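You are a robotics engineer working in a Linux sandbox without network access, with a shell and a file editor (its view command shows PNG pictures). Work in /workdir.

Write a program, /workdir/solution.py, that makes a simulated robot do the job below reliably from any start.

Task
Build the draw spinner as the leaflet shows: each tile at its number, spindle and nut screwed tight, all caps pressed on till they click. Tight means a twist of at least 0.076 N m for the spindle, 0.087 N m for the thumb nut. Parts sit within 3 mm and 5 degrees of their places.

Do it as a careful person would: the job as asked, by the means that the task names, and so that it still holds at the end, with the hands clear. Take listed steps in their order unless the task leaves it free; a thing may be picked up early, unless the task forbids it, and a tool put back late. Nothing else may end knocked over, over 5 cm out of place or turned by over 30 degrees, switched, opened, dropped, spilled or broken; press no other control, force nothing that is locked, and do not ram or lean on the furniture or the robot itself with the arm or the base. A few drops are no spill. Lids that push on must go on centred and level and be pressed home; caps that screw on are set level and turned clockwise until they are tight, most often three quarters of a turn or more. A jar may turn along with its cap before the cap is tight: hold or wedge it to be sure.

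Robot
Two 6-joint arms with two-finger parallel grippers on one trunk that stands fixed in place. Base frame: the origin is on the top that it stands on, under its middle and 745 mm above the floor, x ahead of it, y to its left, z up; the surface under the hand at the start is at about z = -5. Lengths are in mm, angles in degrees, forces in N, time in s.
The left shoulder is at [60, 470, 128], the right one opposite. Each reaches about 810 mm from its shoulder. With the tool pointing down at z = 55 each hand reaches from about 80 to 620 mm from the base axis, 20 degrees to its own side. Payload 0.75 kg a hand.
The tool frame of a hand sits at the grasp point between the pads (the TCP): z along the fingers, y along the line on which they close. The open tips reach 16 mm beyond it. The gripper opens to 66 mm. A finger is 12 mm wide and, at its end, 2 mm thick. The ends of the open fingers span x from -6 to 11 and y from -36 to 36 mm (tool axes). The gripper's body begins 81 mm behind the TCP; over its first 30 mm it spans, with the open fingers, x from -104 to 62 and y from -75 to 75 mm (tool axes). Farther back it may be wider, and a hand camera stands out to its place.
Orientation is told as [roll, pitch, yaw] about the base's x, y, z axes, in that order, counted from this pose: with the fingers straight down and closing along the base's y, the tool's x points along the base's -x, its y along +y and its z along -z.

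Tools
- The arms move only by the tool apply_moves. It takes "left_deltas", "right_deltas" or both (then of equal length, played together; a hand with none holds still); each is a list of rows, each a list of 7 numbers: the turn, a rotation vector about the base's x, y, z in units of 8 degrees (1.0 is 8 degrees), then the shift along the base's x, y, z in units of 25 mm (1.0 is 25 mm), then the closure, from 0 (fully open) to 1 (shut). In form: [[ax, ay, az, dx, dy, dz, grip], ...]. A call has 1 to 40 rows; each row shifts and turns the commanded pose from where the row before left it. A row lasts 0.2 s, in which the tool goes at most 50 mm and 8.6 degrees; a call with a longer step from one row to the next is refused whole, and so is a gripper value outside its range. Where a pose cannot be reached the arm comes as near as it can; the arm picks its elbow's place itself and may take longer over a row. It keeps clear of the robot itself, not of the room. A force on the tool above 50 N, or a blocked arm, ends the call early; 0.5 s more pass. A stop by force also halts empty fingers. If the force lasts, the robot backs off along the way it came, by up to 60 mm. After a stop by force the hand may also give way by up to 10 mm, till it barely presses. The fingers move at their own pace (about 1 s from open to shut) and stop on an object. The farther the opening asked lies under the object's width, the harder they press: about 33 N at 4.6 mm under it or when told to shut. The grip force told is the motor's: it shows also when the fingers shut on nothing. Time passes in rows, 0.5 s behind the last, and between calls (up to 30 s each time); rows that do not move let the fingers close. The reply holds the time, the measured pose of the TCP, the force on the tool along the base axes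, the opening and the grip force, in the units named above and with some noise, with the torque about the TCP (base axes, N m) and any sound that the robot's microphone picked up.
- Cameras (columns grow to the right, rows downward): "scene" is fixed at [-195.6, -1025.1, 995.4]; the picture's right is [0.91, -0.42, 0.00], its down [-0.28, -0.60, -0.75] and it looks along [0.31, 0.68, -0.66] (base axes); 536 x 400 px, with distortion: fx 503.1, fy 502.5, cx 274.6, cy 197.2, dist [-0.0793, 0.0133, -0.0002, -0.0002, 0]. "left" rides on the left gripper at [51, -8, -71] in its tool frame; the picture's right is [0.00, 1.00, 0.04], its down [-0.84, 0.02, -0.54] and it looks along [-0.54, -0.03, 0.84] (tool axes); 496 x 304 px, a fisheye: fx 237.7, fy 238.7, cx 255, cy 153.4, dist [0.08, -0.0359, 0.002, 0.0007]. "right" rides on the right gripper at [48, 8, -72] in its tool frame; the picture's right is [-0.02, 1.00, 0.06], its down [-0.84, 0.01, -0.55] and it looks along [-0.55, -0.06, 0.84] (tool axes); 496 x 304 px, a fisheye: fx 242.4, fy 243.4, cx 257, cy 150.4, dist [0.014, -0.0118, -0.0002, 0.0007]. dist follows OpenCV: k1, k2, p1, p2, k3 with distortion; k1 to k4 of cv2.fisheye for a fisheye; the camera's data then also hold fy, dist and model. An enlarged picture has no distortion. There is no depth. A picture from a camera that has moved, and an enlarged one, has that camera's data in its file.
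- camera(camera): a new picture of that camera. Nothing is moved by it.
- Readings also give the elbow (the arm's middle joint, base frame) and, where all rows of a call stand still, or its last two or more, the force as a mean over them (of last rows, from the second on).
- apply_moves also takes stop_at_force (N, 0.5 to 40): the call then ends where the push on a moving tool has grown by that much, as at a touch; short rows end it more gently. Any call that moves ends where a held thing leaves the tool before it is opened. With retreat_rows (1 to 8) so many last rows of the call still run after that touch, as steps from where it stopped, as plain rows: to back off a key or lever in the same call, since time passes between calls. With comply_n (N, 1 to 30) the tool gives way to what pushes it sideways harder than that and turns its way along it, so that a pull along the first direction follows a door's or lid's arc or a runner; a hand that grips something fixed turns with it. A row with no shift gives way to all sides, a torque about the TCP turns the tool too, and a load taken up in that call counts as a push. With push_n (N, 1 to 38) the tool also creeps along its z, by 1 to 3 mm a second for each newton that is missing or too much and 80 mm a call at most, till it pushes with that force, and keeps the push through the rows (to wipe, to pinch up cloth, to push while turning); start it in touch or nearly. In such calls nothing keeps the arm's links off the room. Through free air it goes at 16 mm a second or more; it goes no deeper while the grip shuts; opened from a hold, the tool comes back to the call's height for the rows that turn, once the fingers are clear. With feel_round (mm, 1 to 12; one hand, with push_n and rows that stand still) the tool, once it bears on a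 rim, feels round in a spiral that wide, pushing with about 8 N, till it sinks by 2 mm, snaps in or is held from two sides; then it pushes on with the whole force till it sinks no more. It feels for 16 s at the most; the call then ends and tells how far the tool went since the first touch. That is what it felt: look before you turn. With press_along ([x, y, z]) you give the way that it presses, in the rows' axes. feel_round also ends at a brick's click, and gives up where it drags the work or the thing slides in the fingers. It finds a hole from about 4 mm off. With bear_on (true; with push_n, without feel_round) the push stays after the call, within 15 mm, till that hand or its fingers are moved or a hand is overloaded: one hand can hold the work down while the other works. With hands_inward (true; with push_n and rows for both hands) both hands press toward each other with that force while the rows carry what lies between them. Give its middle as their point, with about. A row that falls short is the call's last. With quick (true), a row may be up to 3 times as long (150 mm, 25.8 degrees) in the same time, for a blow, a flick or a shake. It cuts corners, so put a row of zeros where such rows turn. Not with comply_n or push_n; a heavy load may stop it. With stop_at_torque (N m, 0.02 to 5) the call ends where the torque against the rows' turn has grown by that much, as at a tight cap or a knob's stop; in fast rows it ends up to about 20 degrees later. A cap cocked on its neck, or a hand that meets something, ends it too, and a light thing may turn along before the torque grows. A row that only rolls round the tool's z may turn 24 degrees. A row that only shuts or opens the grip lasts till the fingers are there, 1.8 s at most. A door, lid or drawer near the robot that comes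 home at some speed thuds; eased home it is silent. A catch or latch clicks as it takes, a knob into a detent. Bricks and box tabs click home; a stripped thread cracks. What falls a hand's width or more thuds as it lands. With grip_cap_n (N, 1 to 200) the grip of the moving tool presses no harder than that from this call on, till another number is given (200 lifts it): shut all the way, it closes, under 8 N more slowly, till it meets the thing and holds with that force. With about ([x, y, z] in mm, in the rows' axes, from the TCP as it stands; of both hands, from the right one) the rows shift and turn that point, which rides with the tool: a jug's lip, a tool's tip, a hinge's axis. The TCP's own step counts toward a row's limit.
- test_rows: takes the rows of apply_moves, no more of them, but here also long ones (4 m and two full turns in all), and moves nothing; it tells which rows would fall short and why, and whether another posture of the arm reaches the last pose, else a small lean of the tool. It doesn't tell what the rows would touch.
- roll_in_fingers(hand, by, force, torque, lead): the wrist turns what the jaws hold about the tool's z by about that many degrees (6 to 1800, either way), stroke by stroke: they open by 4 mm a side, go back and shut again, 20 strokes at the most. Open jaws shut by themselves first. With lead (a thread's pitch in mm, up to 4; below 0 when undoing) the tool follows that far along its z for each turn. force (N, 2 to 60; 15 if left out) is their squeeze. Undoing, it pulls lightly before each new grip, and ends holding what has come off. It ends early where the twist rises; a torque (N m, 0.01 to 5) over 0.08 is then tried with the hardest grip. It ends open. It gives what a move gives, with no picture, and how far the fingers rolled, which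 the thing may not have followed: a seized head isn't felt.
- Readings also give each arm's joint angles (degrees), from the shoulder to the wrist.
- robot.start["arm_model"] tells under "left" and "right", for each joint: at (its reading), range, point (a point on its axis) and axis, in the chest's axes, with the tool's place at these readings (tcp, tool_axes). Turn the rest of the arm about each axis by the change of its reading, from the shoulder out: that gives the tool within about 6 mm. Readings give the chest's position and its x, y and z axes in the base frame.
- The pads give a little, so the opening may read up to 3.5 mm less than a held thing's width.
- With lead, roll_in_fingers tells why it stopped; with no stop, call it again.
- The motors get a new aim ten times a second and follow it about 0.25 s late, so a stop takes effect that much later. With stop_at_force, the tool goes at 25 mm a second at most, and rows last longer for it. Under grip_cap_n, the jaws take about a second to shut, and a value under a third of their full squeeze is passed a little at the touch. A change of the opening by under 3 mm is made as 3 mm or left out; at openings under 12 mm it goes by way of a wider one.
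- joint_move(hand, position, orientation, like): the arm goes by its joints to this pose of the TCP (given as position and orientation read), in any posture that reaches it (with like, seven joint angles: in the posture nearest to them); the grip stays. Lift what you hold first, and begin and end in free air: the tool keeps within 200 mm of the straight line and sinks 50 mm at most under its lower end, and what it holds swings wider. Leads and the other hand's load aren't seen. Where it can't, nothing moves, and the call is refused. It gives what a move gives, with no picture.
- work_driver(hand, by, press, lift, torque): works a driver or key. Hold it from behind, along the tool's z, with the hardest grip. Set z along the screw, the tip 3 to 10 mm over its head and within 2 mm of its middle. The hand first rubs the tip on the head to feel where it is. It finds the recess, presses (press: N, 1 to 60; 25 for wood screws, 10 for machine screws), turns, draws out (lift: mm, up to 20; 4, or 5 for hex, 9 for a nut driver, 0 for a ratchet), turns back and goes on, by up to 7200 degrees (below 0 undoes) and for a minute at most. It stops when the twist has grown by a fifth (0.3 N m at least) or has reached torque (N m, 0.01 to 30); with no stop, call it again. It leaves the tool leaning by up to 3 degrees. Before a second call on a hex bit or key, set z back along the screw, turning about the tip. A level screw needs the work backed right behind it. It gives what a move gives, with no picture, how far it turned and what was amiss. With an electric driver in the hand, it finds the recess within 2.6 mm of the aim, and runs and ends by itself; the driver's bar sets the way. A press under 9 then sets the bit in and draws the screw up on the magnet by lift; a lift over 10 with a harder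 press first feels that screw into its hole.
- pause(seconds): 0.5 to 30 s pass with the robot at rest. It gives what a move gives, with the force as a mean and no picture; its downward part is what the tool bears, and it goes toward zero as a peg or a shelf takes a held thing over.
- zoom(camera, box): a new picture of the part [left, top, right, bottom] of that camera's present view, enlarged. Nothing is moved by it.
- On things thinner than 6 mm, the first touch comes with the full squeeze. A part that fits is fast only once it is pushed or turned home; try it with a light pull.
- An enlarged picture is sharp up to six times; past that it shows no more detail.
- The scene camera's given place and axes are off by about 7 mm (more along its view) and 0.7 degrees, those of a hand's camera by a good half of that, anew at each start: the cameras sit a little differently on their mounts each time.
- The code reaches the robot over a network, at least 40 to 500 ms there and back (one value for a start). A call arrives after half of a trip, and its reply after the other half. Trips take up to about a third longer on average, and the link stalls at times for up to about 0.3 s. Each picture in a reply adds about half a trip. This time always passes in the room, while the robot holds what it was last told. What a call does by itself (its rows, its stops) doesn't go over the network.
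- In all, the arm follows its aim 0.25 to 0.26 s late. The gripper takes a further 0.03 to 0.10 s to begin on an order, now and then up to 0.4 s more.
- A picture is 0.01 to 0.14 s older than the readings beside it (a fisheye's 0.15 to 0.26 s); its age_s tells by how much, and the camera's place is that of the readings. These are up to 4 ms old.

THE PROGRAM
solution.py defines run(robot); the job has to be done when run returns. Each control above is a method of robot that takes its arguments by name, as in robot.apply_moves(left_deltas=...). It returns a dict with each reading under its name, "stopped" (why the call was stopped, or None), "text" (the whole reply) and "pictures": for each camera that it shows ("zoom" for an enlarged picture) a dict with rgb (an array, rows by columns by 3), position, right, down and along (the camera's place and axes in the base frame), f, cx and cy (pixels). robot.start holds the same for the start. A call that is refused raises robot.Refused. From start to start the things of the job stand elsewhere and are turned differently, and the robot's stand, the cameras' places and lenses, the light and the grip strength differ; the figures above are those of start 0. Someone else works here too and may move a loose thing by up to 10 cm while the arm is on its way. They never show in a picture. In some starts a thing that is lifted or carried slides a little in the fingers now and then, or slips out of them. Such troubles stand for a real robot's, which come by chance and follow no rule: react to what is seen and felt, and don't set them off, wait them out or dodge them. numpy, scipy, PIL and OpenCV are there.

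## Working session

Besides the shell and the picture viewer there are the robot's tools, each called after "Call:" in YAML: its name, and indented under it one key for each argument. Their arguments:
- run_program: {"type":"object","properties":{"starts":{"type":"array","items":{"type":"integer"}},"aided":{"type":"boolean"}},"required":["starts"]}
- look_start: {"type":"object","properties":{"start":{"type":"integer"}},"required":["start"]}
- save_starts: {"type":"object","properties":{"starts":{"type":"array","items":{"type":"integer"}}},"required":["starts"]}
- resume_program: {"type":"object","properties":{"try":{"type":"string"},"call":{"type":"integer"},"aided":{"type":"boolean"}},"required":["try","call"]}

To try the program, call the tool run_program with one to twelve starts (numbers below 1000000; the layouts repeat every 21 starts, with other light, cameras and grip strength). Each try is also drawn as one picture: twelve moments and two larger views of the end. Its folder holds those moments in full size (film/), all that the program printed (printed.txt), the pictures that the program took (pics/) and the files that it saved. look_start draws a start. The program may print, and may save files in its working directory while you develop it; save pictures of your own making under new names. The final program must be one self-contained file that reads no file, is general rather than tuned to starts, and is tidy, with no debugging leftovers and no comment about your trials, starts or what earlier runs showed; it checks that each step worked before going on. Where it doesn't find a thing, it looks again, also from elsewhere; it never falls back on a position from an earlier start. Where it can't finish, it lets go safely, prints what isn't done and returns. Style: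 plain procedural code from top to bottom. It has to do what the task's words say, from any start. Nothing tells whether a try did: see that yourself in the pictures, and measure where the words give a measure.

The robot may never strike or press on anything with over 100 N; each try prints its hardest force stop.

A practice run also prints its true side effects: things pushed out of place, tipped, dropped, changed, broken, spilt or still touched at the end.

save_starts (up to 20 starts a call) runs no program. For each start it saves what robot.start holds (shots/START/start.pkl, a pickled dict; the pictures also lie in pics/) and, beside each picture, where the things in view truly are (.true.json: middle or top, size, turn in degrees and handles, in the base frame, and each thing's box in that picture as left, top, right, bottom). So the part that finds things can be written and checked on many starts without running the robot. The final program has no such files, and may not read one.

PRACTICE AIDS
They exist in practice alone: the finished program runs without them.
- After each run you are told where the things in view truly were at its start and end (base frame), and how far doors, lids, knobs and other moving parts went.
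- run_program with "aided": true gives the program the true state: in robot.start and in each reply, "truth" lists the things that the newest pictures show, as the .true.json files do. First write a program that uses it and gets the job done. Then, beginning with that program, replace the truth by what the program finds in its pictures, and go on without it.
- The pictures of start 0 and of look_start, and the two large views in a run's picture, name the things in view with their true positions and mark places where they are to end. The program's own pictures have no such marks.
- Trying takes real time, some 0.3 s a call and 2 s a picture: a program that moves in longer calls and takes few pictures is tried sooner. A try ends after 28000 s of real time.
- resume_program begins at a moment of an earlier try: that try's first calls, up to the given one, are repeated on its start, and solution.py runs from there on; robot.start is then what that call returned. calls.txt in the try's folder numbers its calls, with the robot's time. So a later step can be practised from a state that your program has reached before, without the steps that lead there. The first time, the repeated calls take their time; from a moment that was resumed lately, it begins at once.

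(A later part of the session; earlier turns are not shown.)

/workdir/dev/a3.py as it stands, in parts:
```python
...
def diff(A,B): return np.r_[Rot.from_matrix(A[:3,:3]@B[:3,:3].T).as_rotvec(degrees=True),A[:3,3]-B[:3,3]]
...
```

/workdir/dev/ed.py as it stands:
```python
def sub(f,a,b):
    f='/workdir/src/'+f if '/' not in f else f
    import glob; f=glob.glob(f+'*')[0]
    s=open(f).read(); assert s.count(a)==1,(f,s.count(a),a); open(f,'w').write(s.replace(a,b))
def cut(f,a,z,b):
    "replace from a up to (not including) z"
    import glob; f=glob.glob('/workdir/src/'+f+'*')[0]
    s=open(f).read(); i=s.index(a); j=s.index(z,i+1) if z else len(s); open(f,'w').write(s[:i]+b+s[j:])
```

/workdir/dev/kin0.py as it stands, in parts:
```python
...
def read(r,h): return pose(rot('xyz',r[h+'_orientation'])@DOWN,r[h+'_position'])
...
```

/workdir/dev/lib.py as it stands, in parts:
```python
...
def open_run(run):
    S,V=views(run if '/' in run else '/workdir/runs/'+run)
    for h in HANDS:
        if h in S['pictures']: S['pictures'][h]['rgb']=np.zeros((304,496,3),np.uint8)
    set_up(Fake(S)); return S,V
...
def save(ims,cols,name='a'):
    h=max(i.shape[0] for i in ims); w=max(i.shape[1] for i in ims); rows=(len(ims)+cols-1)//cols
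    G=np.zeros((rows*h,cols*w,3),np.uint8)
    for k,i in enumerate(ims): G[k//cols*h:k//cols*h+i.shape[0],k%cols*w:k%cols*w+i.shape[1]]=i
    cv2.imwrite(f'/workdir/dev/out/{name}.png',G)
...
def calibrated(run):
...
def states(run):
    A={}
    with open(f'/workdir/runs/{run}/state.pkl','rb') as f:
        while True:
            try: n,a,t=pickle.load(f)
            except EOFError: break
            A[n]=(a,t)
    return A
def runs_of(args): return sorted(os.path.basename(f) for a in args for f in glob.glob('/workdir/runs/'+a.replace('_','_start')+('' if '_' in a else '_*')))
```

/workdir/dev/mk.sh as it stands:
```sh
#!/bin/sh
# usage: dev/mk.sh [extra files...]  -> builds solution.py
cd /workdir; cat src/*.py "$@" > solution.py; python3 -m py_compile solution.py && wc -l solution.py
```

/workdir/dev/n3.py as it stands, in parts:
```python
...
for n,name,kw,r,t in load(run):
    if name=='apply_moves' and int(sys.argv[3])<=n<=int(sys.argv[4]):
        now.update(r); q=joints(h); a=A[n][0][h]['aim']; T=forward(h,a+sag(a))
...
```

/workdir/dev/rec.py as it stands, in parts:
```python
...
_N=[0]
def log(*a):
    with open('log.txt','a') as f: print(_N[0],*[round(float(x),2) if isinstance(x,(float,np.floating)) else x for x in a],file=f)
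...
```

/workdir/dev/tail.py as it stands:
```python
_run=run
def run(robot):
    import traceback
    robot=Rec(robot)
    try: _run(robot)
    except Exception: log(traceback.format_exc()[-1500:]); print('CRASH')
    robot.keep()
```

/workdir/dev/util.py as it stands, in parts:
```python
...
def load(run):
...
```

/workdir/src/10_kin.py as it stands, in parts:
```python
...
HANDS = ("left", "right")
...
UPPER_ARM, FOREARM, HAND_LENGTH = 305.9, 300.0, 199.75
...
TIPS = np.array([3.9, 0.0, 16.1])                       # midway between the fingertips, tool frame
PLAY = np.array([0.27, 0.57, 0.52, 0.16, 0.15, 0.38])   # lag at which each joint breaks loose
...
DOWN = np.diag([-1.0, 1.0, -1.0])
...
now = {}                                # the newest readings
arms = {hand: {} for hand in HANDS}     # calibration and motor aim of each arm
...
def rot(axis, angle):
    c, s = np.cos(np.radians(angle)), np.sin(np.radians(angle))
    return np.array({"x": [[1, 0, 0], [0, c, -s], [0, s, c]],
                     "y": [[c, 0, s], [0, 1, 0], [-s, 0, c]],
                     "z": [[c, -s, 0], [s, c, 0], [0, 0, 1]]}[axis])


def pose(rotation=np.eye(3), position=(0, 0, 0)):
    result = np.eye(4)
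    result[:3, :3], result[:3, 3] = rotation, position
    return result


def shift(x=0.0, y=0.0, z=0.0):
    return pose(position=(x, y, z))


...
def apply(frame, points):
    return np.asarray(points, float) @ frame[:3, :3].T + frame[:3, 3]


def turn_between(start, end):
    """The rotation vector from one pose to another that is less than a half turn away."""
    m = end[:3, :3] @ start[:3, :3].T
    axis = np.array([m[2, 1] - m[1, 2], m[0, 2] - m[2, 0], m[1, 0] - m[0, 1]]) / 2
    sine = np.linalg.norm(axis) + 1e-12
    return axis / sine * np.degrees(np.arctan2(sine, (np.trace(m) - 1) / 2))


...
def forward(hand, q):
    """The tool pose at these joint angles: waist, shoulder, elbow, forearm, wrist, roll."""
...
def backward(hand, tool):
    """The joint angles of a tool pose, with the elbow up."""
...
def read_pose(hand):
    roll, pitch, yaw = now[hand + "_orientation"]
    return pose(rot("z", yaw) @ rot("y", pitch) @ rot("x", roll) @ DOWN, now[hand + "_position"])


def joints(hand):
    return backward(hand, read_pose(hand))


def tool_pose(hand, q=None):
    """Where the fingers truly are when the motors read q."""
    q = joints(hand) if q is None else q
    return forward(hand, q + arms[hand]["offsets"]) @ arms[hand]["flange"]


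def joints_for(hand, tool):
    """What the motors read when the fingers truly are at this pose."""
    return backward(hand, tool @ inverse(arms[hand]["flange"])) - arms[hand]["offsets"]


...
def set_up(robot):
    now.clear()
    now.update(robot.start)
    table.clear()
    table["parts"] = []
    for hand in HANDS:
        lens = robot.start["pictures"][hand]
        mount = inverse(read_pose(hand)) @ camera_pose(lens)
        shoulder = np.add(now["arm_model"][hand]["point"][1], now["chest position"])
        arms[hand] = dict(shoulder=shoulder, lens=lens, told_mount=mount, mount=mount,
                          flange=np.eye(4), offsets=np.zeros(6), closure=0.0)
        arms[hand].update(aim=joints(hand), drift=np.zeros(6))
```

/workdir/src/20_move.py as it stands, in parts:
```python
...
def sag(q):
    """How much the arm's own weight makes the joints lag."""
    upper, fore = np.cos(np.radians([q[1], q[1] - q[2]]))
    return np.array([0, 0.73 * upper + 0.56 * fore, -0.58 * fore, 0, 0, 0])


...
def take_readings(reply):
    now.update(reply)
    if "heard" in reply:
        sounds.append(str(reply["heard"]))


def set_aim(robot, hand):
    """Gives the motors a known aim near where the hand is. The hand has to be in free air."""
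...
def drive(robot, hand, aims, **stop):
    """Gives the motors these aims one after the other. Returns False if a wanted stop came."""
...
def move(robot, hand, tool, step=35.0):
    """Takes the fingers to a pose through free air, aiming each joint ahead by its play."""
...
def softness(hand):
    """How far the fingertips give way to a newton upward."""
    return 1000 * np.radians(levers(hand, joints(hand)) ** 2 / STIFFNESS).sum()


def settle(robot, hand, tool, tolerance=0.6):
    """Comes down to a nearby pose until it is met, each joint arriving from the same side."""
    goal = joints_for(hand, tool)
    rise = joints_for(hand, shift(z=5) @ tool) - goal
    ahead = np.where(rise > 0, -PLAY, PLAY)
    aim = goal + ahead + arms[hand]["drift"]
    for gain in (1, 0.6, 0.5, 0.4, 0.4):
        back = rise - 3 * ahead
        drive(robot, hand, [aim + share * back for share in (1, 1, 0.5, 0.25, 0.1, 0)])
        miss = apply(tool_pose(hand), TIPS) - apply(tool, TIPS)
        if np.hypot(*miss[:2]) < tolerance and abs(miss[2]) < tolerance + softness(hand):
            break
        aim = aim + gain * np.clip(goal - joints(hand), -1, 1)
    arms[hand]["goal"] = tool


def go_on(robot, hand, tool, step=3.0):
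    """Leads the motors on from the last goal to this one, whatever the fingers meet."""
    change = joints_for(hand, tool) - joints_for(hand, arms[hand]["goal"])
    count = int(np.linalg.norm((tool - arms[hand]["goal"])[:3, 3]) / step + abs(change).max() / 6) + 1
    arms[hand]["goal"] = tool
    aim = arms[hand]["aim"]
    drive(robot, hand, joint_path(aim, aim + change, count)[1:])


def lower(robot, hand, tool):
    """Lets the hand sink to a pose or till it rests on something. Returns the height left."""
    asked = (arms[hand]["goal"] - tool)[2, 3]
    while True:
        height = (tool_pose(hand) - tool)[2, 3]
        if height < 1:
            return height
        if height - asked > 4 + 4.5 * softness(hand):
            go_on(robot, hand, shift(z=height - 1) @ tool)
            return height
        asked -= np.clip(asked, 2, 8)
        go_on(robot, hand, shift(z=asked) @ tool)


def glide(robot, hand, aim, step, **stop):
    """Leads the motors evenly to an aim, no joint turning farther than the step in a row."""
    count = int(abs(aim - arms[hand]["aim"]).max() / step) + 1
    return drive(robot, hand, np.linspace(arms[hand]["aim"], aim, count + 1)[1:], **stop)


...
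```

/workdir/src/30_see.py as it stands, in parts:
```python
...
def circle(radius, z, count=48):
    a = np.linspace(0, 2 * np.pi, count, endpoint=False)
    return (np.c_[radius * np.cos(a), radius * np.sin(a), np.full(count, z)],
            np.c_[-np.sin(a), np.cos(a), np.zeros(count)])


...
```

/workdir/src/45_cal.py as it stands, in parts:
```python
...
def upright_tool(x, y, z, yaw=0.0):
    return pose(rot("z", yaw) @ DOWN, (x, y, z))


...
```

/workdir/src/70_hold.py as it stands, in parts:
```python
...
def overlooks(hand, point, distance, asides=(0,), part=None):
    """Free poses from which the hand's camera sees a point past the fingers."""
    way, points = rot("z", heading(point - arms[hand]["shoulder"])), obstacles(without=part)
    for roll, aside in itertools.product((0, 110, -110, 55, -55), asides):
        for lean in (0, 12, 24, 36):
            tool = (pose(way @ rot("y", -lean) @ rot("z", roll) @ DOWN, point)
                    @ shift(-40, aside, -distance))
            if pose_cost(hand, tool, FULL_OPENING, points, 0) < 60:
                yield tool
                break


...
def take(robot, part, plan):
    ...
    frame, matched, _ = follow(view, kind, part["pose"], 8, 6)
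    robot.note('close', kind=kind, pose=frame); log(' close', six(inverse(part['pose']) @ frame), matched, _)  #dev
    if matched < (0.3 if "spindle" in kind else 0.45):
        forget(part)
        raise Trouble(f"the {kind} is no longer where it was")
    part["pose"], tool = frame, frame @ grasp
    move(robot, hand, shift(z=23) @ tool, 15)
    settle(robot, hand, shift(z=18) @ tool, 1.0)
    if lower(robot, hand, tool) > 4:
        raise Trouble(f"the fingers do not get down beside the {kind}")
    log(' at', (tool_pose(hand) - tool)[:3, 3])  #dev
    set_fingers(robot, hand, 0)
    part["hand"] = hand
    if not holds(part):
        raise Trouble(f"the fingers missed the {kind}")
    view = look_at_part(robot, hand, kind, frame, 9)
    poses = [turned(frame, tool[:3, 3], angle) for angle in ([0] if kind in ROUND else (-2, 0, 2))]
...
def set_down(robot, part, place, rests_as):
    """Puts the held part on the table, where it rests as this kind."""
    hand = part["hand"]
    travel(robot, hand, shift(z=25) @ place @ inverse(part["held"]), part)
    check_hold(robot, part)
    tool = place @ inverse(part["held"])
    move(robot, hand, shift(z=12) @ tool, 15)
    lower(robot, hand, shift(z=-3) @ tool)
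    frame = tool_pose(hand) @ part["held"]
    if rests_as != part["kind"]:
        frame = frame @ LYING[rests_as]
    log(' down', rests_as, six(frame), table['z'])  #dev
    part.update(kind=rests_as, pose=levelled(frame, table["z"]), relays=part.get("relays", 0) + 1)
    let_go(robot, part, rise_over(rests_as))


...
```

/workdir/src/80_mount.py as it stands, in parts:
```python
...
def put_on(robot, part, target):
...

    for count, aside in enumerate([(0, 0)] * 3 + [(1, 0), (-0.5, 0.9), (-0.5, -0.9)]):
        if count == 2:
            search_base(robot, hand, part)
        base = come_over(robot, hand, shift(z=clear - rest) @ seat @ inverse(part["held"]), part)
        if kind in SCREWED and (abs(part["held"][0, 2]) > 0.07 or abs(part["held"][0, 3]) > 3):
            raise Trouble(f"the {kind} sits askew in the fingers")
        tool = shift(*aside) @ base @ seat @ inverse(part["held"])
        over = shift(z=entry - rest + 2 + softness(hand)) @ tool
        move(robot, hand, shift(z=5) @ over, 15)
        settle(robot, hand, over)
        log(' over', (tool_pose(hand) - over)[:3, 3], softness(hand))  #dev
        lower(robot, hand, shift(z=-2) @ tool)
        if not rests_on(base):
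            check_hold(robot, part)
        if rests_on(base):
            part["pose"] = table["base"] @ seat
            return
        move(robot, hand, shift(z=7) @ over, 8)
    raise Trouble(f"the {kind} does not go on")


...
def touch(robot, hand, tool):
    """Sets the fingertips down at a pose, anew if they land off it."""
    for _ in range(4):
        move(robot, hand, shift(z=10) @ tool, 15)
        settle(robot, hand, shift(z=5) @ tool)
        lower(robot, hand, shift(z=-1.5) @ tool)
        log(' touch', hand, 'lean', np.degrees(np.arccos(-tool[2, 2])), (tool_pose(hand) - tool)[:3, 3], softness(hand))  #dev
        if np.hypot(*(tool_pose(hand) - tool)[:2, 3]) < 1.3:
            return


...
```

```bash
cd /workdir/dev && cat > n4.py <<'E'
exec(open("lib.py").read())
import sys
ims=[]
for run in runs_of(sys.argv[1:]):
  calibrated(run); L=load(run)
  for h in HANDS:
    im=np.full((260,310,3),255,np.uint8); last=None
    for y in range(-6,8): cv2.line(im,(0,150-y*20),(310,150-y*20),(220,220,220) if y else (0,0,0))
    for n,name,kw,r,t in L:
        if name=='apply_moves' and h+'_deltas' in kw:
            now.update(r); q=joints(h); T=read_pose(h); arm=(T[:3,3]-arms[h]['shoulder'])/1000
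            tau=np.cross(arm,r[h+'_force'])@-rot('z',q[0])[:,1]
            if last is not None and abs(q[1]-last[1])>0.15:
                cv2.circle(im,(int(np.hypot(*arm[:2])*600-120),int(150-20*tau)),1,(0,0,255) if q[1]<last[1] else (255,0,0),-1)
            last=q
    cv2.putText(im,run[9:]+h,(3,250),0,.5,(0,0,0),1); ims.append(im)
save(ims,4)
E
python3 n4.py 026
```

```text
(no output)
```

View /workdir/dev/out/a.png

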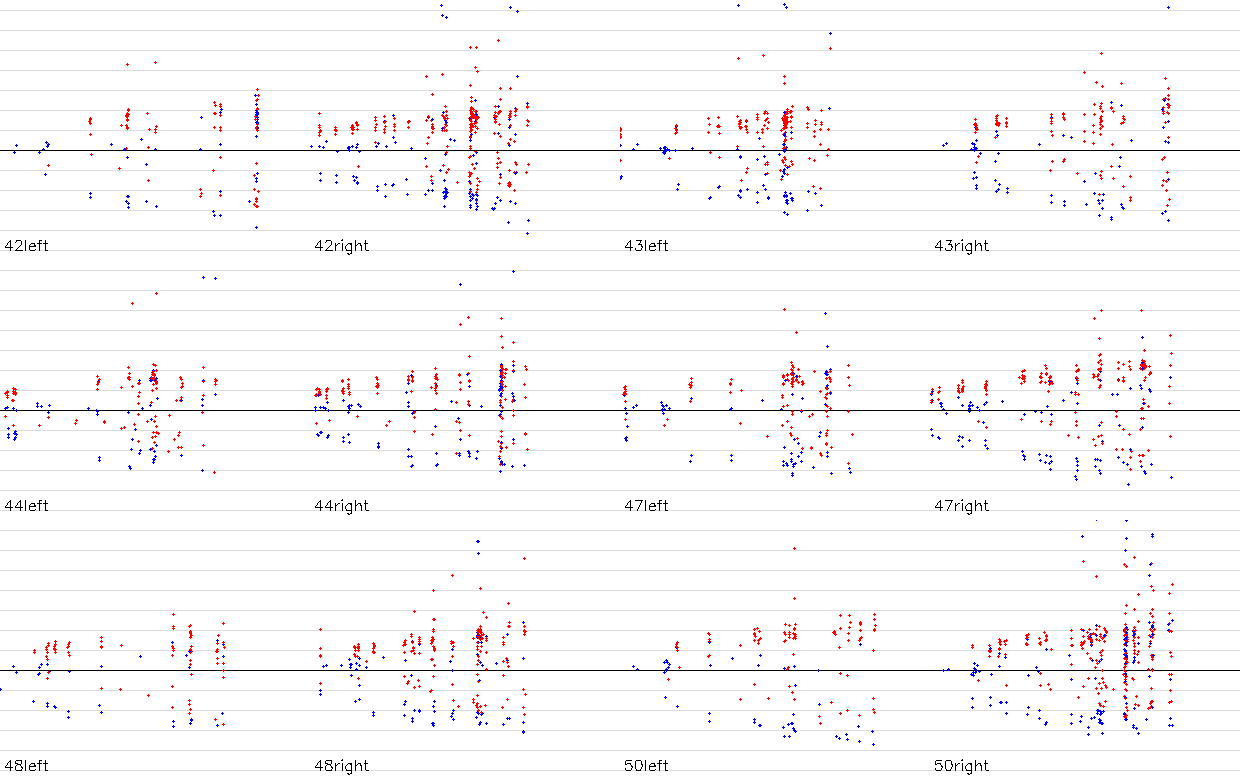

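```bash
cd /workdir/dev && cat > n5.py <<'E'
exec(open("lib.py").read())
h='right'; np.set_printoptions(precision=2,floatmode='fixed',sign=' ')
for run,rs in (('027_start50',[(8,22),(27,41),(46,60),(65,79),(84,98)]),('029_start42',[(74,87),(91,104)])):
    open_run(run); A=states(run); L=load(run)
    for lo,hi in rs:
        E=[]
        for n,name,kw,r,t in L:
            if lo<=n<=hi and name in('apply_moves','joint_move'):
                now.update(r); a=A[n][0][h]['aim']; T=forward(h,a+sag(a)); M=read_pose(h); W=rot('z',a[0])
                E.append(np.r_[(M-T)[:3,3]@W,turn_between(T,M)@W])
        E=np.array(E); k=np.arange(len(E)); E=E-np.polynomial.polynomial.polyval(k,np.polynomial.polynomial.polyfit(k,E,1)).T
        print(run,lo,E.std(0),np.diff(E,axis=0).std(0)/2**.5)
        if lo in(46,84): print(E.T)
E
python3 n5.py
```

```text
027_start50 8 [ 0.37  0.63  0.36  0.13  0.11  0.09] [ 0.37  0.55  0.38  0.16  0.12  0.10]
027_start50 27 [ 0.88  0.64  0.39  0.09  0.21  0.11] [ 1.00  0.59  0.27  0.08  0.24  0.12]
027_start50 46 [ 0.23  0.53  0.26  0.16  0.12  0.09] [ 0.26  0.70  0.32  0.16  0.14  0.09]
[[ 0.17  0.08 -0.24 -0.41  0.18  0.16 -0.02  0.03  0.10  0.37 -0.53  0.06 -0.05  0.14 -0.06]
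 [ 0.32  0.28 -0.30  0.18 -0.59 -0.03 -0.10 -0.68  1.05 -0.47  0.62 -0.84  0.77 -0.14 -0.06]
 [ 0.06  0.08 -0.09  0.26 -0.18 -0.20  0.48 -0.61  0.10  0.13 -0.03 -0.37 -0.00  0.28  0.08]
 [-0.23 -0.25  0.13  0.06  0.23  0.02  0.19  0.14 -0.13  0.15 -0.12  0.05 -0.19  0.11 -0.15]
 [ 0.26 -0.10  0.13 -0.16  0.06 -0.18  0.01 -0.09 -0.16  0.02 -0.05  0.17 -0.01  0.10  0.01]
 [ 0.04  0.00 -0.01  0.05 -0.06  0.12 -0.08 -0.18 -0.08  0.04  0.05  0.09 -0.00  0.14 -0.13]]
027_start50 65 [ 0.43  0.55  0.38  0.09  0.14  0.08] [ 0.41  0.64  0.40  0.12  0.18  0.09]
027_start50 84 [ 0.31  0.53  0.27  0.12  0.14  0.10] [ 0.31  0.51  0.27  0.13  0.18  0.07]
[[ 0.06 -0.18  0.15 -0.09 -0.05  0.32 -0.61 -0.37  0.40  0.44  0.09  0.28 -0.06  0.17 -0.55]
 [-0.00 -0.21  0.29  0.06 -0.77  0.29  1.43 -0.06 -0.59 -0.09 -0.39 -0.53 -0.37  0.60  0.34]
 [-0.34 -0.18  0.60  0.19 -0.01  0.01 -0.16 -0.41  0.24 -0.18  0.20  0.10  0.32 -0.16 -0.21]
 [-0.06 -0.16  0.07 -0.04  0.19  0.11 -0.20  0.08  0.18  0.02  0.01 -0.15  0.03 -0.12  0.04]
 [ 0.14 -0.04  0.02 -0.17  0.18 -0.13 -0.08  0.13 -0.15  0.12 -0.20  0.16 -0.14  0.20 -0.03]
 [ 0.11  0.07  0.16 -0.07 -0.16 -0.18 -0.08  0.04 -0.07 -0.04  0.06  0.02  0.13  0.10 -0.08]]
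029_start42 74 [ 0.57  0.44  0.32  0.13  0.10  0.09] [ 0.40  0.37  0.30  0.11  0.08  0.09]
029_start42 91 [ 0.60  0.48  0.40  0.11  0.11  0.08] [ 0.38  0.40  0.43  0.14  0.10  0.06]
```

```bash
cd /workdir && cat > dev/ex10.py <<'E'
def run(robot):
    set_up(robot); h='right'; np.set_printoptions(precision=2)
    move(robot,h,upright_tool(330,-400,240)); move(robot,'left',upright_tool(330,400,260))
    def go(d): take_readings(robot.apply_moves(right_deltas=[[*(d[:3]/8),*(d[3:]/25),0],[0]*7]))
    for d in ([0,0,0,.2,0,0],[0,0,0,0,-.2,0],[0,0,0,0,0,-.3],[0,0,.1,0,0,0],[.1,0,0,0,0,0],[0,.1,0,0,0,0]):
        d=np.array(d,float)
        move(robot,h,upright_tool(300,10,160)); set_aim(robot,h); go(d*40); L=[]
        for k in range(22):
            go(d); L.append(np.r_[now[h+'_position'],now[h+'_orientation'],joints(h),now[h+'_force'][1]])
        L=np.array(L); L[:,:12]-=L[0,:12]; log(d); np.save(f'e{np.argmax(abs(d))}.npy',L)
E
dev/mk.sh dev/rec.py dev/ex10.py dev/tail.py
```

```text
1785 solution.py
```

Call:
run_program:
  starts: [42]
  aided: true

```text
start 42: the program ran to its end; ended at 181 s after 152 calls; force stops 0; side effects: none; picture: runs/030_start42/film.png
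truly, at the start (base frame, mm): yellow team tile middle [147.0, 90.0, 2.0], turned 39.0 degrees; green team tile middle [396.0, 376.0, 2.0], turned -73.0 degrees; red team tile middle [175.0, 331.0, 2.0], turned 67.0 degrees; blue team tile middle [498.0, 120.0, 2.0], turned 101.0 degrees; purple team tile middle [380.0, -400.0, 2.0], turned 45.0 degrees; ball bearing middle [245.0, -357.0, 0.0], turned 1.0 degrees; spinner arrow middle [327.0, 145.0, 5.0], turned -47.0 degrees; white spacer middle [115.0, -235.0, 0.0], turned -53.0 degrees; brass stud cap middle [110.0, -132.0, 2.0], turned -93.0 degrees; brass stud cap middle [202.0, -231.0, 2.0], turned -73.0 degrees; brass stud cap middle [171.0, -223.0, 2.0], turned 29.0 degrees; brass stud cap middle [60.0, -315.0, 2.0], turned -143.0 degrees; brass stud cap middle [362.0, -521.0, 2.0], turned -67.0 degrees; spindle middle [418.0, -234.0, 39.0], turned -88.0 degrees; thumb nut middle [360.0, -258.0, 1.0], turned -113.0 degrees; green end cap middle [196.0, -461.0, 4.0], turned 166.0 degrees
truly, at the end (base frame, mm): yellow team tile middle [147.0, 90.0, 2.0], turned 39.0 degrees; green team tile middle [396.0, 376.0, 2.0], turned -73.0 degrees; red team tile middle [175.0, 331.0, 2.0], turned 67.0 degrees; blue team tile middle [498.0, 120.0, 2.0], turned 101.0 degrees; purple team tile middle [380.0, -400.0, 2.0], turned 45.0 degrees; ball bearing middle [245.0, -357.0, 0.0], turned 1.0 degrees; spinner arrow middle [327.0, 145.0, 5.0], turned -47.0 degrees; white spacer middle [115.0, -235.0, 0.0], turned -53.0 degrees; brass stud cap middle [110.0, -132.0, 2.0], turned -93.0 degrees; brass stud cap middle [202.0, -231.0, 2.0], turned -73.0 degrees; brass stud cap middle [171.0, -223.0, 2.0], turned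 29.0 degrees; brass stud cap middle [60.0, -315.0, 2.0], turned -143.0 degrees; brass stud cap middle [362.0, -521.0, 2.0], turned -67.0 degrees; spindle middle [418.0, -234.0, 39.0], turned -88.0 degrees; thumb nut middle [360.0, -258.0, 1.0], turned -113.0 degrees; green end cap middle [196.0, -461.0, 4.0], turned 166.0 degrees
```

```bash
cd /workdir/runs/030_start42 && python3 -c "
import numpy as np
N='x y z ro pi ya q1 q2 q3 q4 q5 q6 Fy'.split()
for k,rows in ((3,[0,1,2,6,8,9,12]),(4,[0,1,2,6,8,10,12]),(5,[0,1,2,7,8,10,12]),(2,[11,12]),(0,[3,8,10]),(1,[4,6,9])):
    L=np.load(f'e{k}.npy'); print('axis',k)
    for r in rows: print(' ',N[r].ljust(2),' '.join(f'{v*(100 if 5<r<12 else 1 if r==12 else 10):.0f}' for v in L[:,r]))
"
```

```text
axis 3
  x  0 1 10 11 11 11 12 12 12 12 12 12 22 22 31 36 37 37 39 39 39 39
  y  0 3 0 0 0 0 3 3 3 3 3 3 -4 -4 -7 1 2 2 6 6 6 6
  z  0 5 7 7 7 7 12 12 12 12 12 12 12 12 12 9 9 9 0 1 1 1
  q1 0 0 -9 -10 -10 -10 -10 -10 -10 -10 -10 -10 -23 -23 -33 -33 -32 -32 -34 -34 -34 -34
  q3 0 -39 -56 -59 -59 -59 -99 -99 -99 -99 -99 -99 -86 -86 -97 -159 -133 -133 -174 -177 -177 -177
  q4 0 0 0 0 0 0 0 0 0 0 0 0 0 0 0 0 -4 -4 0 0 0 0
  Fy -17 -17 -9 -8 -9 -10 -17 -18 -17 -17 -16 -18 -12 -13 -13 -17 -5 -4 -17 -15 -14 -13
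axis 4
  x  0 -1 -1 -1 -9 -9 -11 -11 -11 -11 -11 -11 -11 -11 -11 -13 -13 -13 -13 -21 -21 -21
  y  0 -1 -1 -1 -13 -12 -16 -16 -16 -16 -16 -16 -16 -16 -16 -22 -22 -22 -22 -35 -35 -35
  z  0 4 4 4 10 10 -7 -7 -7 -7 -4 -4 -4 -4 -4 0 0 0 0 5 5 5
  q1 0 -1 -1 -1 2 1 3 3 3 3 1 1 1 1 1 -0 -0 -0 -0 1 1 1
  q3 0 17 17 17 70 84 134 134 134 134 145 145 145 145 145 172 172 172 172 248 248 248
  q5 0 -12 -12 -12 -21 -35 -67 -67 -67 -67 -77 -77 -77 -77 -77 -85 -85 -85 -85 -113 -113 -113
  Fy 18 19 19 20 19 17 15 11 11 11 18 19 17 18 18 13 14 14 15 18 7 7
axis 5
  x  0 3 3 4 4 4 2 3 3 3 3 0 0 0 0 0 0 0 2 -1 -1 1
  y  0 5 5 8 8 8 5 7 7 7 8 3 3 3 3 1 1 1 4 0 0 3
  z  0 0 0 -3 -3 -3 -23 -27 -27 -27 -27 -46 -46 -46 -46 -77 -77 -77 -79 -79 -79 -82
  q2 0 6 6 -3 -3 -3 -3 -4 -4 -4 -7 9 9 9 9 -1 -1 -1 -2 -1 -1 2
  q3 0 11 11 1 1 1 39 45 45 45 40 103 103 103 103 146 146 146 148 149 149 161
  q5 0 -27 -27 -26 -26 -26 -51 -62 -62 -62 -60 -103 -103 -103 -103 -138 -138 -138 -150 -137 -137 -159
  Fy -5 -2 -2 5 7 6 8 7 7 7 6 8 5 7 5 9 10 10 9 -3 2 8
axis 2
  q6 0 0 0 -49 -51 -51 -51 -49 -89 -89 -89 -89 -90 -124 -124 -123 -153 -165 -177 -177 -177 -177
  Fy -13 -13 -14 -11 -17 -15 -6 -2 -15 -17 -16 -16 -16 -12 -7 7 2 -11 8 7 7 7
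axis 0
  ro 0 0 5 5 6 6 5 11 11 11 10 10 10 16 16 16 19 19 19 19 25 25
  q3 0 0 117 117 170 172 163 227 227 227 234 234 234 318 321 321 307 307 314 314 412 405
  q5 0 0 -98 -98 -136 -134 -121 -202 -202 -202 -196 -196 -196 -294 -295 -295 -297 -297 -301 -301 -404 -397
axis 1
  pi 0 0 0 0 4 4 4 4 9 9 9 9 9 14 14 12 12 15 15 15 16 19
  q1 0 0 0 0 -2 -1 -1 -1 -12 -18 -18 -18 -18 -28 -28 -28 -28 -35 -35 -35 -33 -53
  q4 0 0 0 0 40 40 40 40 85 85 85 85 85 131 131 122 122 153 153 153 158 194
```

```bash
cd /workdir/dev && cat > /tmp/e.py <<'E'
import sys; sys.path.insert(0,'/workdir/dev')
from ed import *
cut('20','def settle','def go_on','''def load_on(hand):
    """The upward force on the hand as the shoulder feels it, with its own friction."""
    out = read_pose(hand)[:3, 3] - arms[hand]["shoulder"]
    force = np.array(now[hand + "_force"])
    return force[2] - out[2] * (force[:2] @ out[:2]) / (out[:2] @ out[:2])


def pressure(hand):
    """How hard a hand that has been sinking bears on something."""
    return load_on(hand) - np.percentile(arms[hand]["drags"], 70)


def shifted(hand, aim, offset):
    """The motors' aim that shifts the commanded pose without turning it."""
    command = backward(hand, shift(*offset) @ forward(hand, aim + sag(aim)))
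    for _ in range(3):
        aim = command - sag(aim)
    return aim


def settle(robot, hand, tool, tolerance=0.5):
    """Comes down to a nearby pose until it is met, each joint arriving from the same side.

    The command is corrected by shifts alone, since the arm follows turns only coarsely."""
    arm, goal = arms[hand], joints_for(hand, tool)
    rise = joints_for(hand, shift(z=5) @ tool) - goal
    ahead = np.where(rise > 0, -PLAY, PLAY)
    back = apply(forward(hand, goal + rise - 3 * ahead) - forward(hand, goal), (0, 0, -HAND_LENGTH))
    aim, arm["goal"] = goal + ahead + arm["drift"], tool
    for count in range(12):
        drive(robot, hand, [shifted(hand, aim, share * back) for share in (1, 1, 0.5, 0.25, 0.1, 0)])
        miss = apply(tool_pose(hand) - tool, TIPS)
        log('    settle', miss, load_on(hand))  #dev
        if pressure(hand) > 3:
            return
        arm["drags"].append(load_on(hand))
        if max(np.hypot(*miss[:2]), abs(miss[2]) / 3) < tolerance + 0.07 * count:
            return
        aim = shifted(hand, aim, -np.clip(miss, -4, 4) * (0.7 if count else 1))


''')
cut('20','def lower','def glide','''def lower(robot, hand, tool, force):
    """Lets the hand sink to a pose or till it bears with this force. Returns the height left."""
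    asked = (arms[hand]["goal"] - tool)[2, 3]
    while True:
        height = (tool_pose(hand) - tool)[2, 3]
        log('    lower', (tool_pose(hand) - tool)[:3, 3], asked, pressure(hand))  #dev
        if height < 1:
            return height
        if pressure(hand) > force or height - asked > 5 + (force + 3) * softness(hand):
            go_on(robot, hand, shift(z=height - 1) @ tool)
            return height
        asked -= max(min(height, force * softness(hand)), 1.5)
        go_on(robot, hand, shift(z=asked) @ tool)


''')
sub('10','offsets=np.zeros(6), closure=0.0)','offsets=np.zeros(6), closure=0.0, drags=[4.3] * 4)')
sub('70','lower(robot, hand, tool) > 4','lower(robot, hand, tool, 6) > 4')
sub('70','lower(robot, hand, shift(z=-3) @ tool)','lower(robot, hand, shift(z=-4) @ tool, 2.5)')
sub('80','lower(robot, hand, shift(z=-1.5) @ tool)','lower(robot, hand, shift(z=-2) @ tool, 2.5)')
sub('80','''        lower(robot, hand, shift(z=-2) @ tool)
        if not rests''','''        if lower(robot, hand, shift(z=max(entry - rest - 5, -1)) @ tool, 2.3) < 1:
            lower(robot, hand, shift(z=-1.5) @ tool, 4)
        if not rests''')
sub('80','entry - rest + 2 + softness(hand)','entry - rest + 3.5')
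E
python3 /tmp/e.py; cd ..; cat > dev/ex10.py <<'E'
def run(robot):
    set_up(robot); h='right'; rng=np.random.default_rng(0)
    move(robot,h,upright_tool(330,-400,240)); move(robot,'left',upright_tool(330,400,260))
    for k in range(24):
        r=rng.uniform(330,570); a=rng.uniform(48,62); lean=rng.choice([0,0,10,20])
        T=pose(rot('z',a)@rot('y',-lean)@rot('z',rng.uniform(-120,120))@DOWN,[60+r*np.cos(np.radians(a)),-470+r*np.sin(np.radians(a)),rng.uniform(80,130)])
        move(robot,h,shift(z=15)@T); set_aim(robot,h); move(robot,h,shift(z=5)@T); n=_N[0]
        settle(robot,h,T); m=(tool_pose(h)-T)[:3,3]; n=_N[0]-n; lower(robot,h,shift(z=-6)@T,2.3)
        log('RES',round(r),lean,n,m@rot('z',a),(tool_pose(h)-T)[:3,3]@rot('z',a)); move(robot,h,shift(z=15)@T)
E
dev/mk.sh dev/rec.py dev/ex10.py dev/tail.py
```

```text
1811 solution.py
```

Call:
run_program:
  starts: [42]
  aided: true

```text
start 42: the program ran to its end; ended at 474 s after 266 calls; force stops 0; side effects: none; picture: runs/031_start42/film.png
truly, at the start (base frame, mm): yellow team tile middle [147.0, 90.0, 2.0], turned 39.0 degrees; green team tile middle [396.0, 376.0, 2.0], turned -73.0 degrees; red team tile middle [175.0, 331.0, 2.0], turned 67.0 degrees; blue team tile middle [498.0, 120.0, 2.0], turned 101.0 degrees; purple team tile middle [380.0, -400.0, 2.0], turned 45.0 degrees; ball bearing middle [245.0, -357.0, 0.0], turned 1.0 degrees; spinner arrow middle [327.0, 145.0, 5.0], turned -47.0 degrees; white spacer middle [115.0, -235.0, 0.0], turned -53.0 degrees; brass stud cap middle [110.0, -132.0, 2.0], turned -93.0 degrees; brass stud cap middle [202.0, -231.0, 2.0], turned -73.0 degrees; brass stud cap middle [171.0, -223.0, 2.0], turned 29.0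 degrees; brass stud cap middle [60.0, -315.0, 2.0], turned -143.0 degrees; brass stud cap middle [362.0, -521.0, 2.0], turned -67.0 degrees; spindle middle [418.0, -234.0, 39.0], turned -88.0 degrees; thumb nut middle [360.0, -258.0, 1.0], turned -113.0 degrees; green end cap middle [196.0, -461.0, 4.0], turned 166.0 degrees
truly, at the end (base frame, mm): yellow team tile middle [147.0, 90.0, 2.0], turned 39.0 degrees; green team tile middle [396.0, 376.0, 2.0], turned -73.0 degrees; red team tile middle [175.0, 331.0, 2.0], turned 67.0 degrees; blue team tile middle [498.0, 120.0, 2.0], turned 101.0 degrees; purple team tile middle [380.0, -400.0, 2.0], turned 45.0 degrees; ball bearing middle [245.0, -357.0, 0.0], turned 1.0 degrees; spinner arrow middle [327.0, 145.0, 5.0], turned -47.0 degrees; white spacer middle [115.0, -235.0, 0.0], turned -53.0 degrees; brass stud cap middle [110.0, -132.0, 2.0], turned -93.0 degrees; brass stud cap middle [202.0, -231.0, 2.0], turned -73.0 degrees; brass stud cap middle [171.0, -223.0, 2.0], turned 29.0 degrees; brass stud cap middle [60.0, -315.0, 2.0], turned -143.0 degrees; brass stud cap middle [362.0, -521.0, 2.0], turned -67.0 degrees; spindle middle [418.0, -234.0, 39.0], turned -88.0 degrees; thumb nut middle [360.0, -258.0, 1.0], turned -113.0 degrees; green end cap middle [196.0, -461.0, 4.0], turned 166.0 degrees
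```

```bash
cd /workdir/runs/031_start42 && grep RES log.txt; grep lower log.txt | awk '{print $NF}' | sort -n | tail -4; grep -A8 Traceback log.txt
```

```text
11 RES 483 0 4 [-0.1 -0.5  1.1] [ 0.2  0.9 -5.5]
23 RES 549 0 7 [ 0.7 -0.5 -2.3] [-0.3 -0.5 -5.7]
33 RES 554 10 5 [ 0.5 -0.   0. ] [ 0.1  0.4 -5.1]
46 RES 505 0 7 [-0.3  0.8  0.1] [ 0.3  0.7 -6.2]
58 RES 402 0 5 [-0.4  0.6 -0.7] [ 0.   1.4 -7.2]
72 RES 485 0 8 [-0.6  0.4  0.5] [-0.2  0.3 -6.8]
81 RES 565 20 3 [-0.2  0.2  1.3] [-1.   1.1 -6.3]
92 RES 362 10 3 [-0.  -0.3  1.1] [-1.1 -0.5 -8. ]
100 RES 447 0 2 [ 0.2 -0.1 -0.5] [ 0.9  0.6 -5.9]
111 RES 407 20 5 [ 0.1 -0.3 -0.1] [-0.4  0.5 -6.6]
121 RES 544 10 4 [ 0.5 -0.1 -0.1] [ 1.  -0.1 -6.7]
131 RES 519 10 4 [ 0.2 -0.5 -0.1] [ 0.6  0.3 -6.6]
145 RES 411 20 8 [0.8 0.3 0.8] [-0.3  0.6 -6.1]
155 RES 342 0 3 [ 0.1 -0.1  0.3] [ 0.  -0.1 -6. ]
164 RES 469 20 3 [ 0.2 -0.1 -1. ] [ 0.2  0.7 -5.3]
177 RES 418 10 7 [-0.3  0.4 -0.9] [ 0.6  0.8 -5.5]
189 RES 436 0 6 [-0.5 -0.5  0.5] [-0.2  0.4 -5.9]
201 RES 569 0 6 [ 0.   0.  -1.6] [-0.6  0.1 -6.8]
210 RES 449 0 3 [ 0.1  0.1 -0.3] [-0.2  0.9 -5.7]
218 RES 501 20 2 [-0.1  0.1  0.1] [-0.2  0.1 -5.4]
228 RES 553 20 4 [-0.   0.4 -1.6] [-0.4  1.3 -6.1]
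243 RES 560 0 9 [ 0.7 -0.5 -1. ] [ 0.4  0.  -5.6]
255 RES 527 0 6 [ 0.4 -0.   0.8] [ 0.2  0.7 -6.5]
265 RES 394 0 3 [-0.6 -0.2 -0.7] [-0.8  0.3 -6.1]
0.8
0.88
1.13
1.84
```

```bash
cd /workdir/runs/031_start42 && sed -n 1,75p log.txt | grep -v RES | awk '{$1=$1};1' | tr '\n' ';'
```

```text
6 settle [-0.4 2.4 0.3] 3.63;7 settle [-0.8 0.5 1. ] 3.72;8 settle [ 0.6 -1.3 -1.3] 2.95;9 settle [ 0.3 -0.4 1.1] 3.42;9 lower [ 0.3 -0.4 7.1] 6.0 -0.88;10 lower [-0.4 -0.4 3.6] 2.89 -1.06;11 lower [-0.6 0.8 0.5] -0.2 -0.18;16 settle [ 0.5 1.2 -2.8] 2.69;17 settle [-1.1 0.3 -1.3] 2.46;18 settle [-0.5 -1. -0.8] 0.49;19 settle [ 0.7 -0.9 0. ] 3.05;20 settle [0.3 1. 3.1] 2.07;21 settle [ 0.2 1. -0.8] 0.49;22 settle [ 0.7 0.2 -2.3] 2.86;22 lower [0.8 0.3 3.7] 6.0 -0.85;23 lower [ 0.3 -0.5 0.3] 2.3 -1.31;28 settle [ 2.3 -0.8 1.7] 3.96;29 settle [-2.4 0.7 0.3] 4.03;30 settle [-0.7 0.7 0.2] 3.71;31 settle [-0.6 0.9 0.8] 4.03;32 settle [0.3 0.4 0. ] 3.86;32 lower [0.3 0.4 6. ] 6.0 -0.12;33 lower [-0.3 0.3 0.9] 1.87 -0.17;38 settle [ 1.5 -0. 4. ] 4.23;39 settle [-2.4 -0.2 -1.9] 1.57;40 settle [0. 1.8 0.2] 3.48;41 settle [ 2.2 -0.4 0.7] 4.27;42 settle [ 1.1 0.7 -0.5] 4.06;43 settle [-0.5 -1.4 0.7] 3.81;44 settle [-0.7 0.4 0.1] 3.47;44 lower [-0.8 0.3 6.1] 6.0 -0.56;45 lower [-0.6 0.7 2.5] 2.7 0.26;46 lower [-0.4 0.7 -0.2] 0.18 -1.01;51 settle [-1.6 0.6 1.5] 3.88;52 settle [ 0.9 -0. 0.7] 2.46;53 settle [ 0.3 -0.8 -0.5] 3.76;54 settle [ 0.9 -0.2 -0.1] 2.42;55 settle [-0.7 0.1 -0.7] 3.87;55 lower [-0.7 -0. 5.3] 6.0 -0.06;56 lower [-0.9 0.9 3.4] 3.66 -1.34;57 lower [-0.3 1.3 1.8] 1.31 -0.28;58 lower [-1.1 0.9 -1.2] -0.46 0.09;63 settle [-1.4 0.6 2.6] 3.19;64 settle [ 0.5 -0.3 -0.7] 3.7;65 settle [ 0.2 -1.1 -0.8] 4.1;66 settle [ 2.1 -0.5 -0.9] 3.0;67 settle [-0.9 0. 0. ] 4.49;68 settle [-0.6 1.4 0.6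] 3.49;69 settle [ 0.9 -0.2 0.5] 3.59;70 settle [-0.7 -0.2 0.5] 3.89;70 lower [-0.7 -0.2 6.5] 6.0 -0.02;71 lower [-0.8 -0. 3.5] 2.94 -0.41;72 lower [-0.4 -0. -0.8] -0.11 -1.48;77 settle [ 1.4 -0.8 3.3] 3.96;78 settle [-0.5 -0.4 -1.4] 3.89;79 settle [-0.2 -0. 1.3] 3.61;79 lower [-0.3 -0.1 7.3] 6.0 -0.31;80 lower [-1.3 0.5 2.5] 1.29 -0.13;81 lower [-1.5 -0.3 -0.3] -1.16 0.1;86 settle [0.6 0.3 0.5] 4.21;87 settle [-0.1 0.9 -0.2] 3.69;88 settle [ 0.3 -0.2 1.1] 4.6;88 lower [ 0.3 -0.2 7.1] 6.0 0.64;89 lower [0.6 0. 5. ] 3.77 0.88;90 lower [0.7 0. 2.9] 1.54 -0.39;91 lower [ 0.4 -0.5 1.2] -0.69 -0.48;92 lower [-0.1 -1.2 -2. ] -2.19 -0.3;
```

```bash
cd /workdir/dev && cat > /tmp/e.py <<'E'
import sys; sys.path.insert(0,'/workdir/dev')
from ed import *
cut('20','def settle','def go_on','''def settle(robot, hand, tool, tolerance=0.5):
    """Comes down to a nearby pose until it is met, each joint arriving from the same side.

    The waist is then left in the middle of its play, so that it stays while the hand sinks."""
    arm, goal = arms[hand], joints_for(hand, tool)
    rise = joints_for(hand, shift(z=5) @ tool) - goal
    ahead = np.where(rise > 0, -PLAY, PLAY)
    back = apply(forward(hand, goal + rise - 3 * ahead) - forward(hand, goal), (0, 0, -HAND_LENGTH))
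    aim, arm["goal"] = goal + ahead + arm["drift"], tool
    for count in range(12):
        path = [shifted(hand, aim, share * back) for share in (1, 1, 0.5, 0.25, 0.1, 0, 0)]
        if MODE[0]: path = [aim + share * (rise - 3 * ahead) for share in (1, 1, 0.5, 0.25, 0.1, 0, 0)]
        drive(robot, hand, path + [aim - ahead * [0.8, 0, 0, 0.8*MODE[0], 0, 0]])
        miss = apply(tool_pose(hand) - tool, TIPS)
        log('    settle', miss, load_on(hand))  #dev
        if pressure(hand) > 3:
            return
        arm["drags"].append(load_on(hand))
        if max(np.hypot(*miss[:2]), abs(miss[2]) / 3) < tolerance + 0.07 * count:
            return
        aim = shifted(hand, aim, -np.clip(miss, -4, 4) / min(count + 1.3, 3))


''')
E
python3 /tmp/e.py; cd ..; cat > dev/ex10.py <<'E'
MODE=[0]
def run(robot):
  set_up(robot); h='right'; np.set_printoptions(precision=2)
  move(robot,h,upright_tool(330,-400,240)); move(robot,'left',upright_tool(330,400,260))
  for MODE[0] in (0,1):
    rng=np.random.default_rng(0); R=[]
    for k in range(30):
        r=rng.uniform(330,570); a=rng.uniform(48,62); lean=rng.choice([0,0,10,20])
        T=pose(rot('z',a)@rot('y',-lean)@rot('z',rng.uniform(-120,120))@DOWN,[60+r*np.cos(np.radians(a)),-470+r*np.sin(np.radians(a)),rng.uniform(80,130)])
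        move(robot,h,shift(z=15)@T); set_aim(robot,h); move(robot,h,shift(z=5)@T); n=_N[0]
        settle(robot,h,T); m=apply(tool_pose(h)-T,TIPS); n=_N[0]-n; lower(robot,h,shift(z=-6)@T,2.3)
        R.append(np.r_[n,m@rot('z',a),apply(tool_pose(h)-T,TIPS)@rot('z',a)]); move(robot,h,shift(z=15)@T)
    log('RES',np.mean(R,0),np.std(R,0),np.abs(R).max(0))
E
dev/mk.sh dev/rec.py dev/ex10.py dev/tail.py
```

```text
1817 solution.py
```

Call:
run_program:
  starts: [42]
  aided: true

```text
start 42: the program ran to its end; ended at 1188 s after 632 calls; force stops 0; side effects: none; picture: runs/032_start42/film.png
truly, at the start (base frame, mm): yellow team tile middle [147.0, 90.0, 2.0], turned 39.0 degrees; green team tile middle [396.0, 376.0, 2.0], turned -73.0 degrees; red team tile middle [175.0, 331.0, 2.0], turned 67.0 degrees; blue team tile middle [498.0, 120.0, 2.0], turned 101.0 degrees; purple team tile middle [380.0, -400.0, 2.0], turned 45.0 degrees; ball bearing middle [245.0, -357.0, 0.0], turned 1.0 degrees; spinner arrow middle [327.0, 145.0, 5.0], turned -47.0 degrees; white spacer middle [115.0, -235.0, 0.0], turned -53.0 degrees; brass stud cap middle [110.0, -132.0, 2.0], turned -93.0 degrees; brass stud cap middle [202.0, -231.0, 2.0], turned -73.0 degrees; brass stud cap middle [171.0, -223.0, 2.0], turned 29.0 degrees; brass stud cap middle [60.0, -315.0, 2.0], turned -143.0 degrees; brass stud cap middle [362.0, -521.0, 2.0], turned -67.0 degrees; spindle middle [418.0, -234.0, 39.0], turned -88.0 degrees; thumb nut middle [360.0, -258.0, 1.0], turned -113.0 degrees; green end cap middle [196.0, -461.0, 4.0], turned 166.0 degrees
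truly, at the end (base frame, mm): yellow team tile middle [147.0, 90.0, 2.0], turned 39.0 degrees; green team tile middle [396.0, 376.0, 2.0], turned -73.0 degrees; red team tile middle [175.0, 331.0, 2.0], turned 67.0 degrees; blue team tile middle [498.0, 120.0, 2.0], turned 101.0 degrees; purple team tile middle [380.0, -400.0, 2.0], turned 45.0 degrees; ball bearing middle [245.0, -357.0, 0.0], turned 1.0 degrees; spinner arrow middle [327.0, 145.0, 5.0], turned -47.0 degrees; white spacer middle [115.0, -235.0, 0.0], turned -53.0 degrees; brass stud cap middle [110.0, -132.0, 2.0], turned -93.0 degrees; brass stud cap middle [202.0, -231.0, 2.0], turned -73.0 degrees; brass stud cap middle [171.0, -223.0, 2.0], turned 29.0 degrees; brass stud cap middle [60.0, -315.0, 2.0], turned -143.0 degrees; brass stud cap middle [362.0, -521.0, 2.0], turned -67.0 degrees; spindle middle [418.0, -234.0, 39.0], turned -88.0 degrees; thumb nut middle [360.0, -258.0, 1.0], turned -113.0 degrees; green end cap middle [196.0, -461.0, 4.0], turned 166.0 degrees
```

```bash
cd /workdir/runs/032_start42 && grep RES log.txt; grep lower log.txt | awk '{print $NF}' | sort -n | tail -4; grep -A8 Traceback log.txt
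```

```text
320 RES [ 4.1   0.07 -0.02 -0.04  0.1  -0.   -6.32] [2.07 0.35 0.34 1.02 0.64 0.43 0.83] [9.   0.92 0.64 2.37 1.43 1.33 8.7 ]
632 RES [ 3.9   0.03 -0.04 -0.06  0.25 -0.05 -6.12] [2.17 0.33 0.33 0.77 0.61 0.34 0.6 ] [9.   0.74 0.66 1.52 1.34 0.74 7.25]
1.18
1.35
1.4
2.19
```

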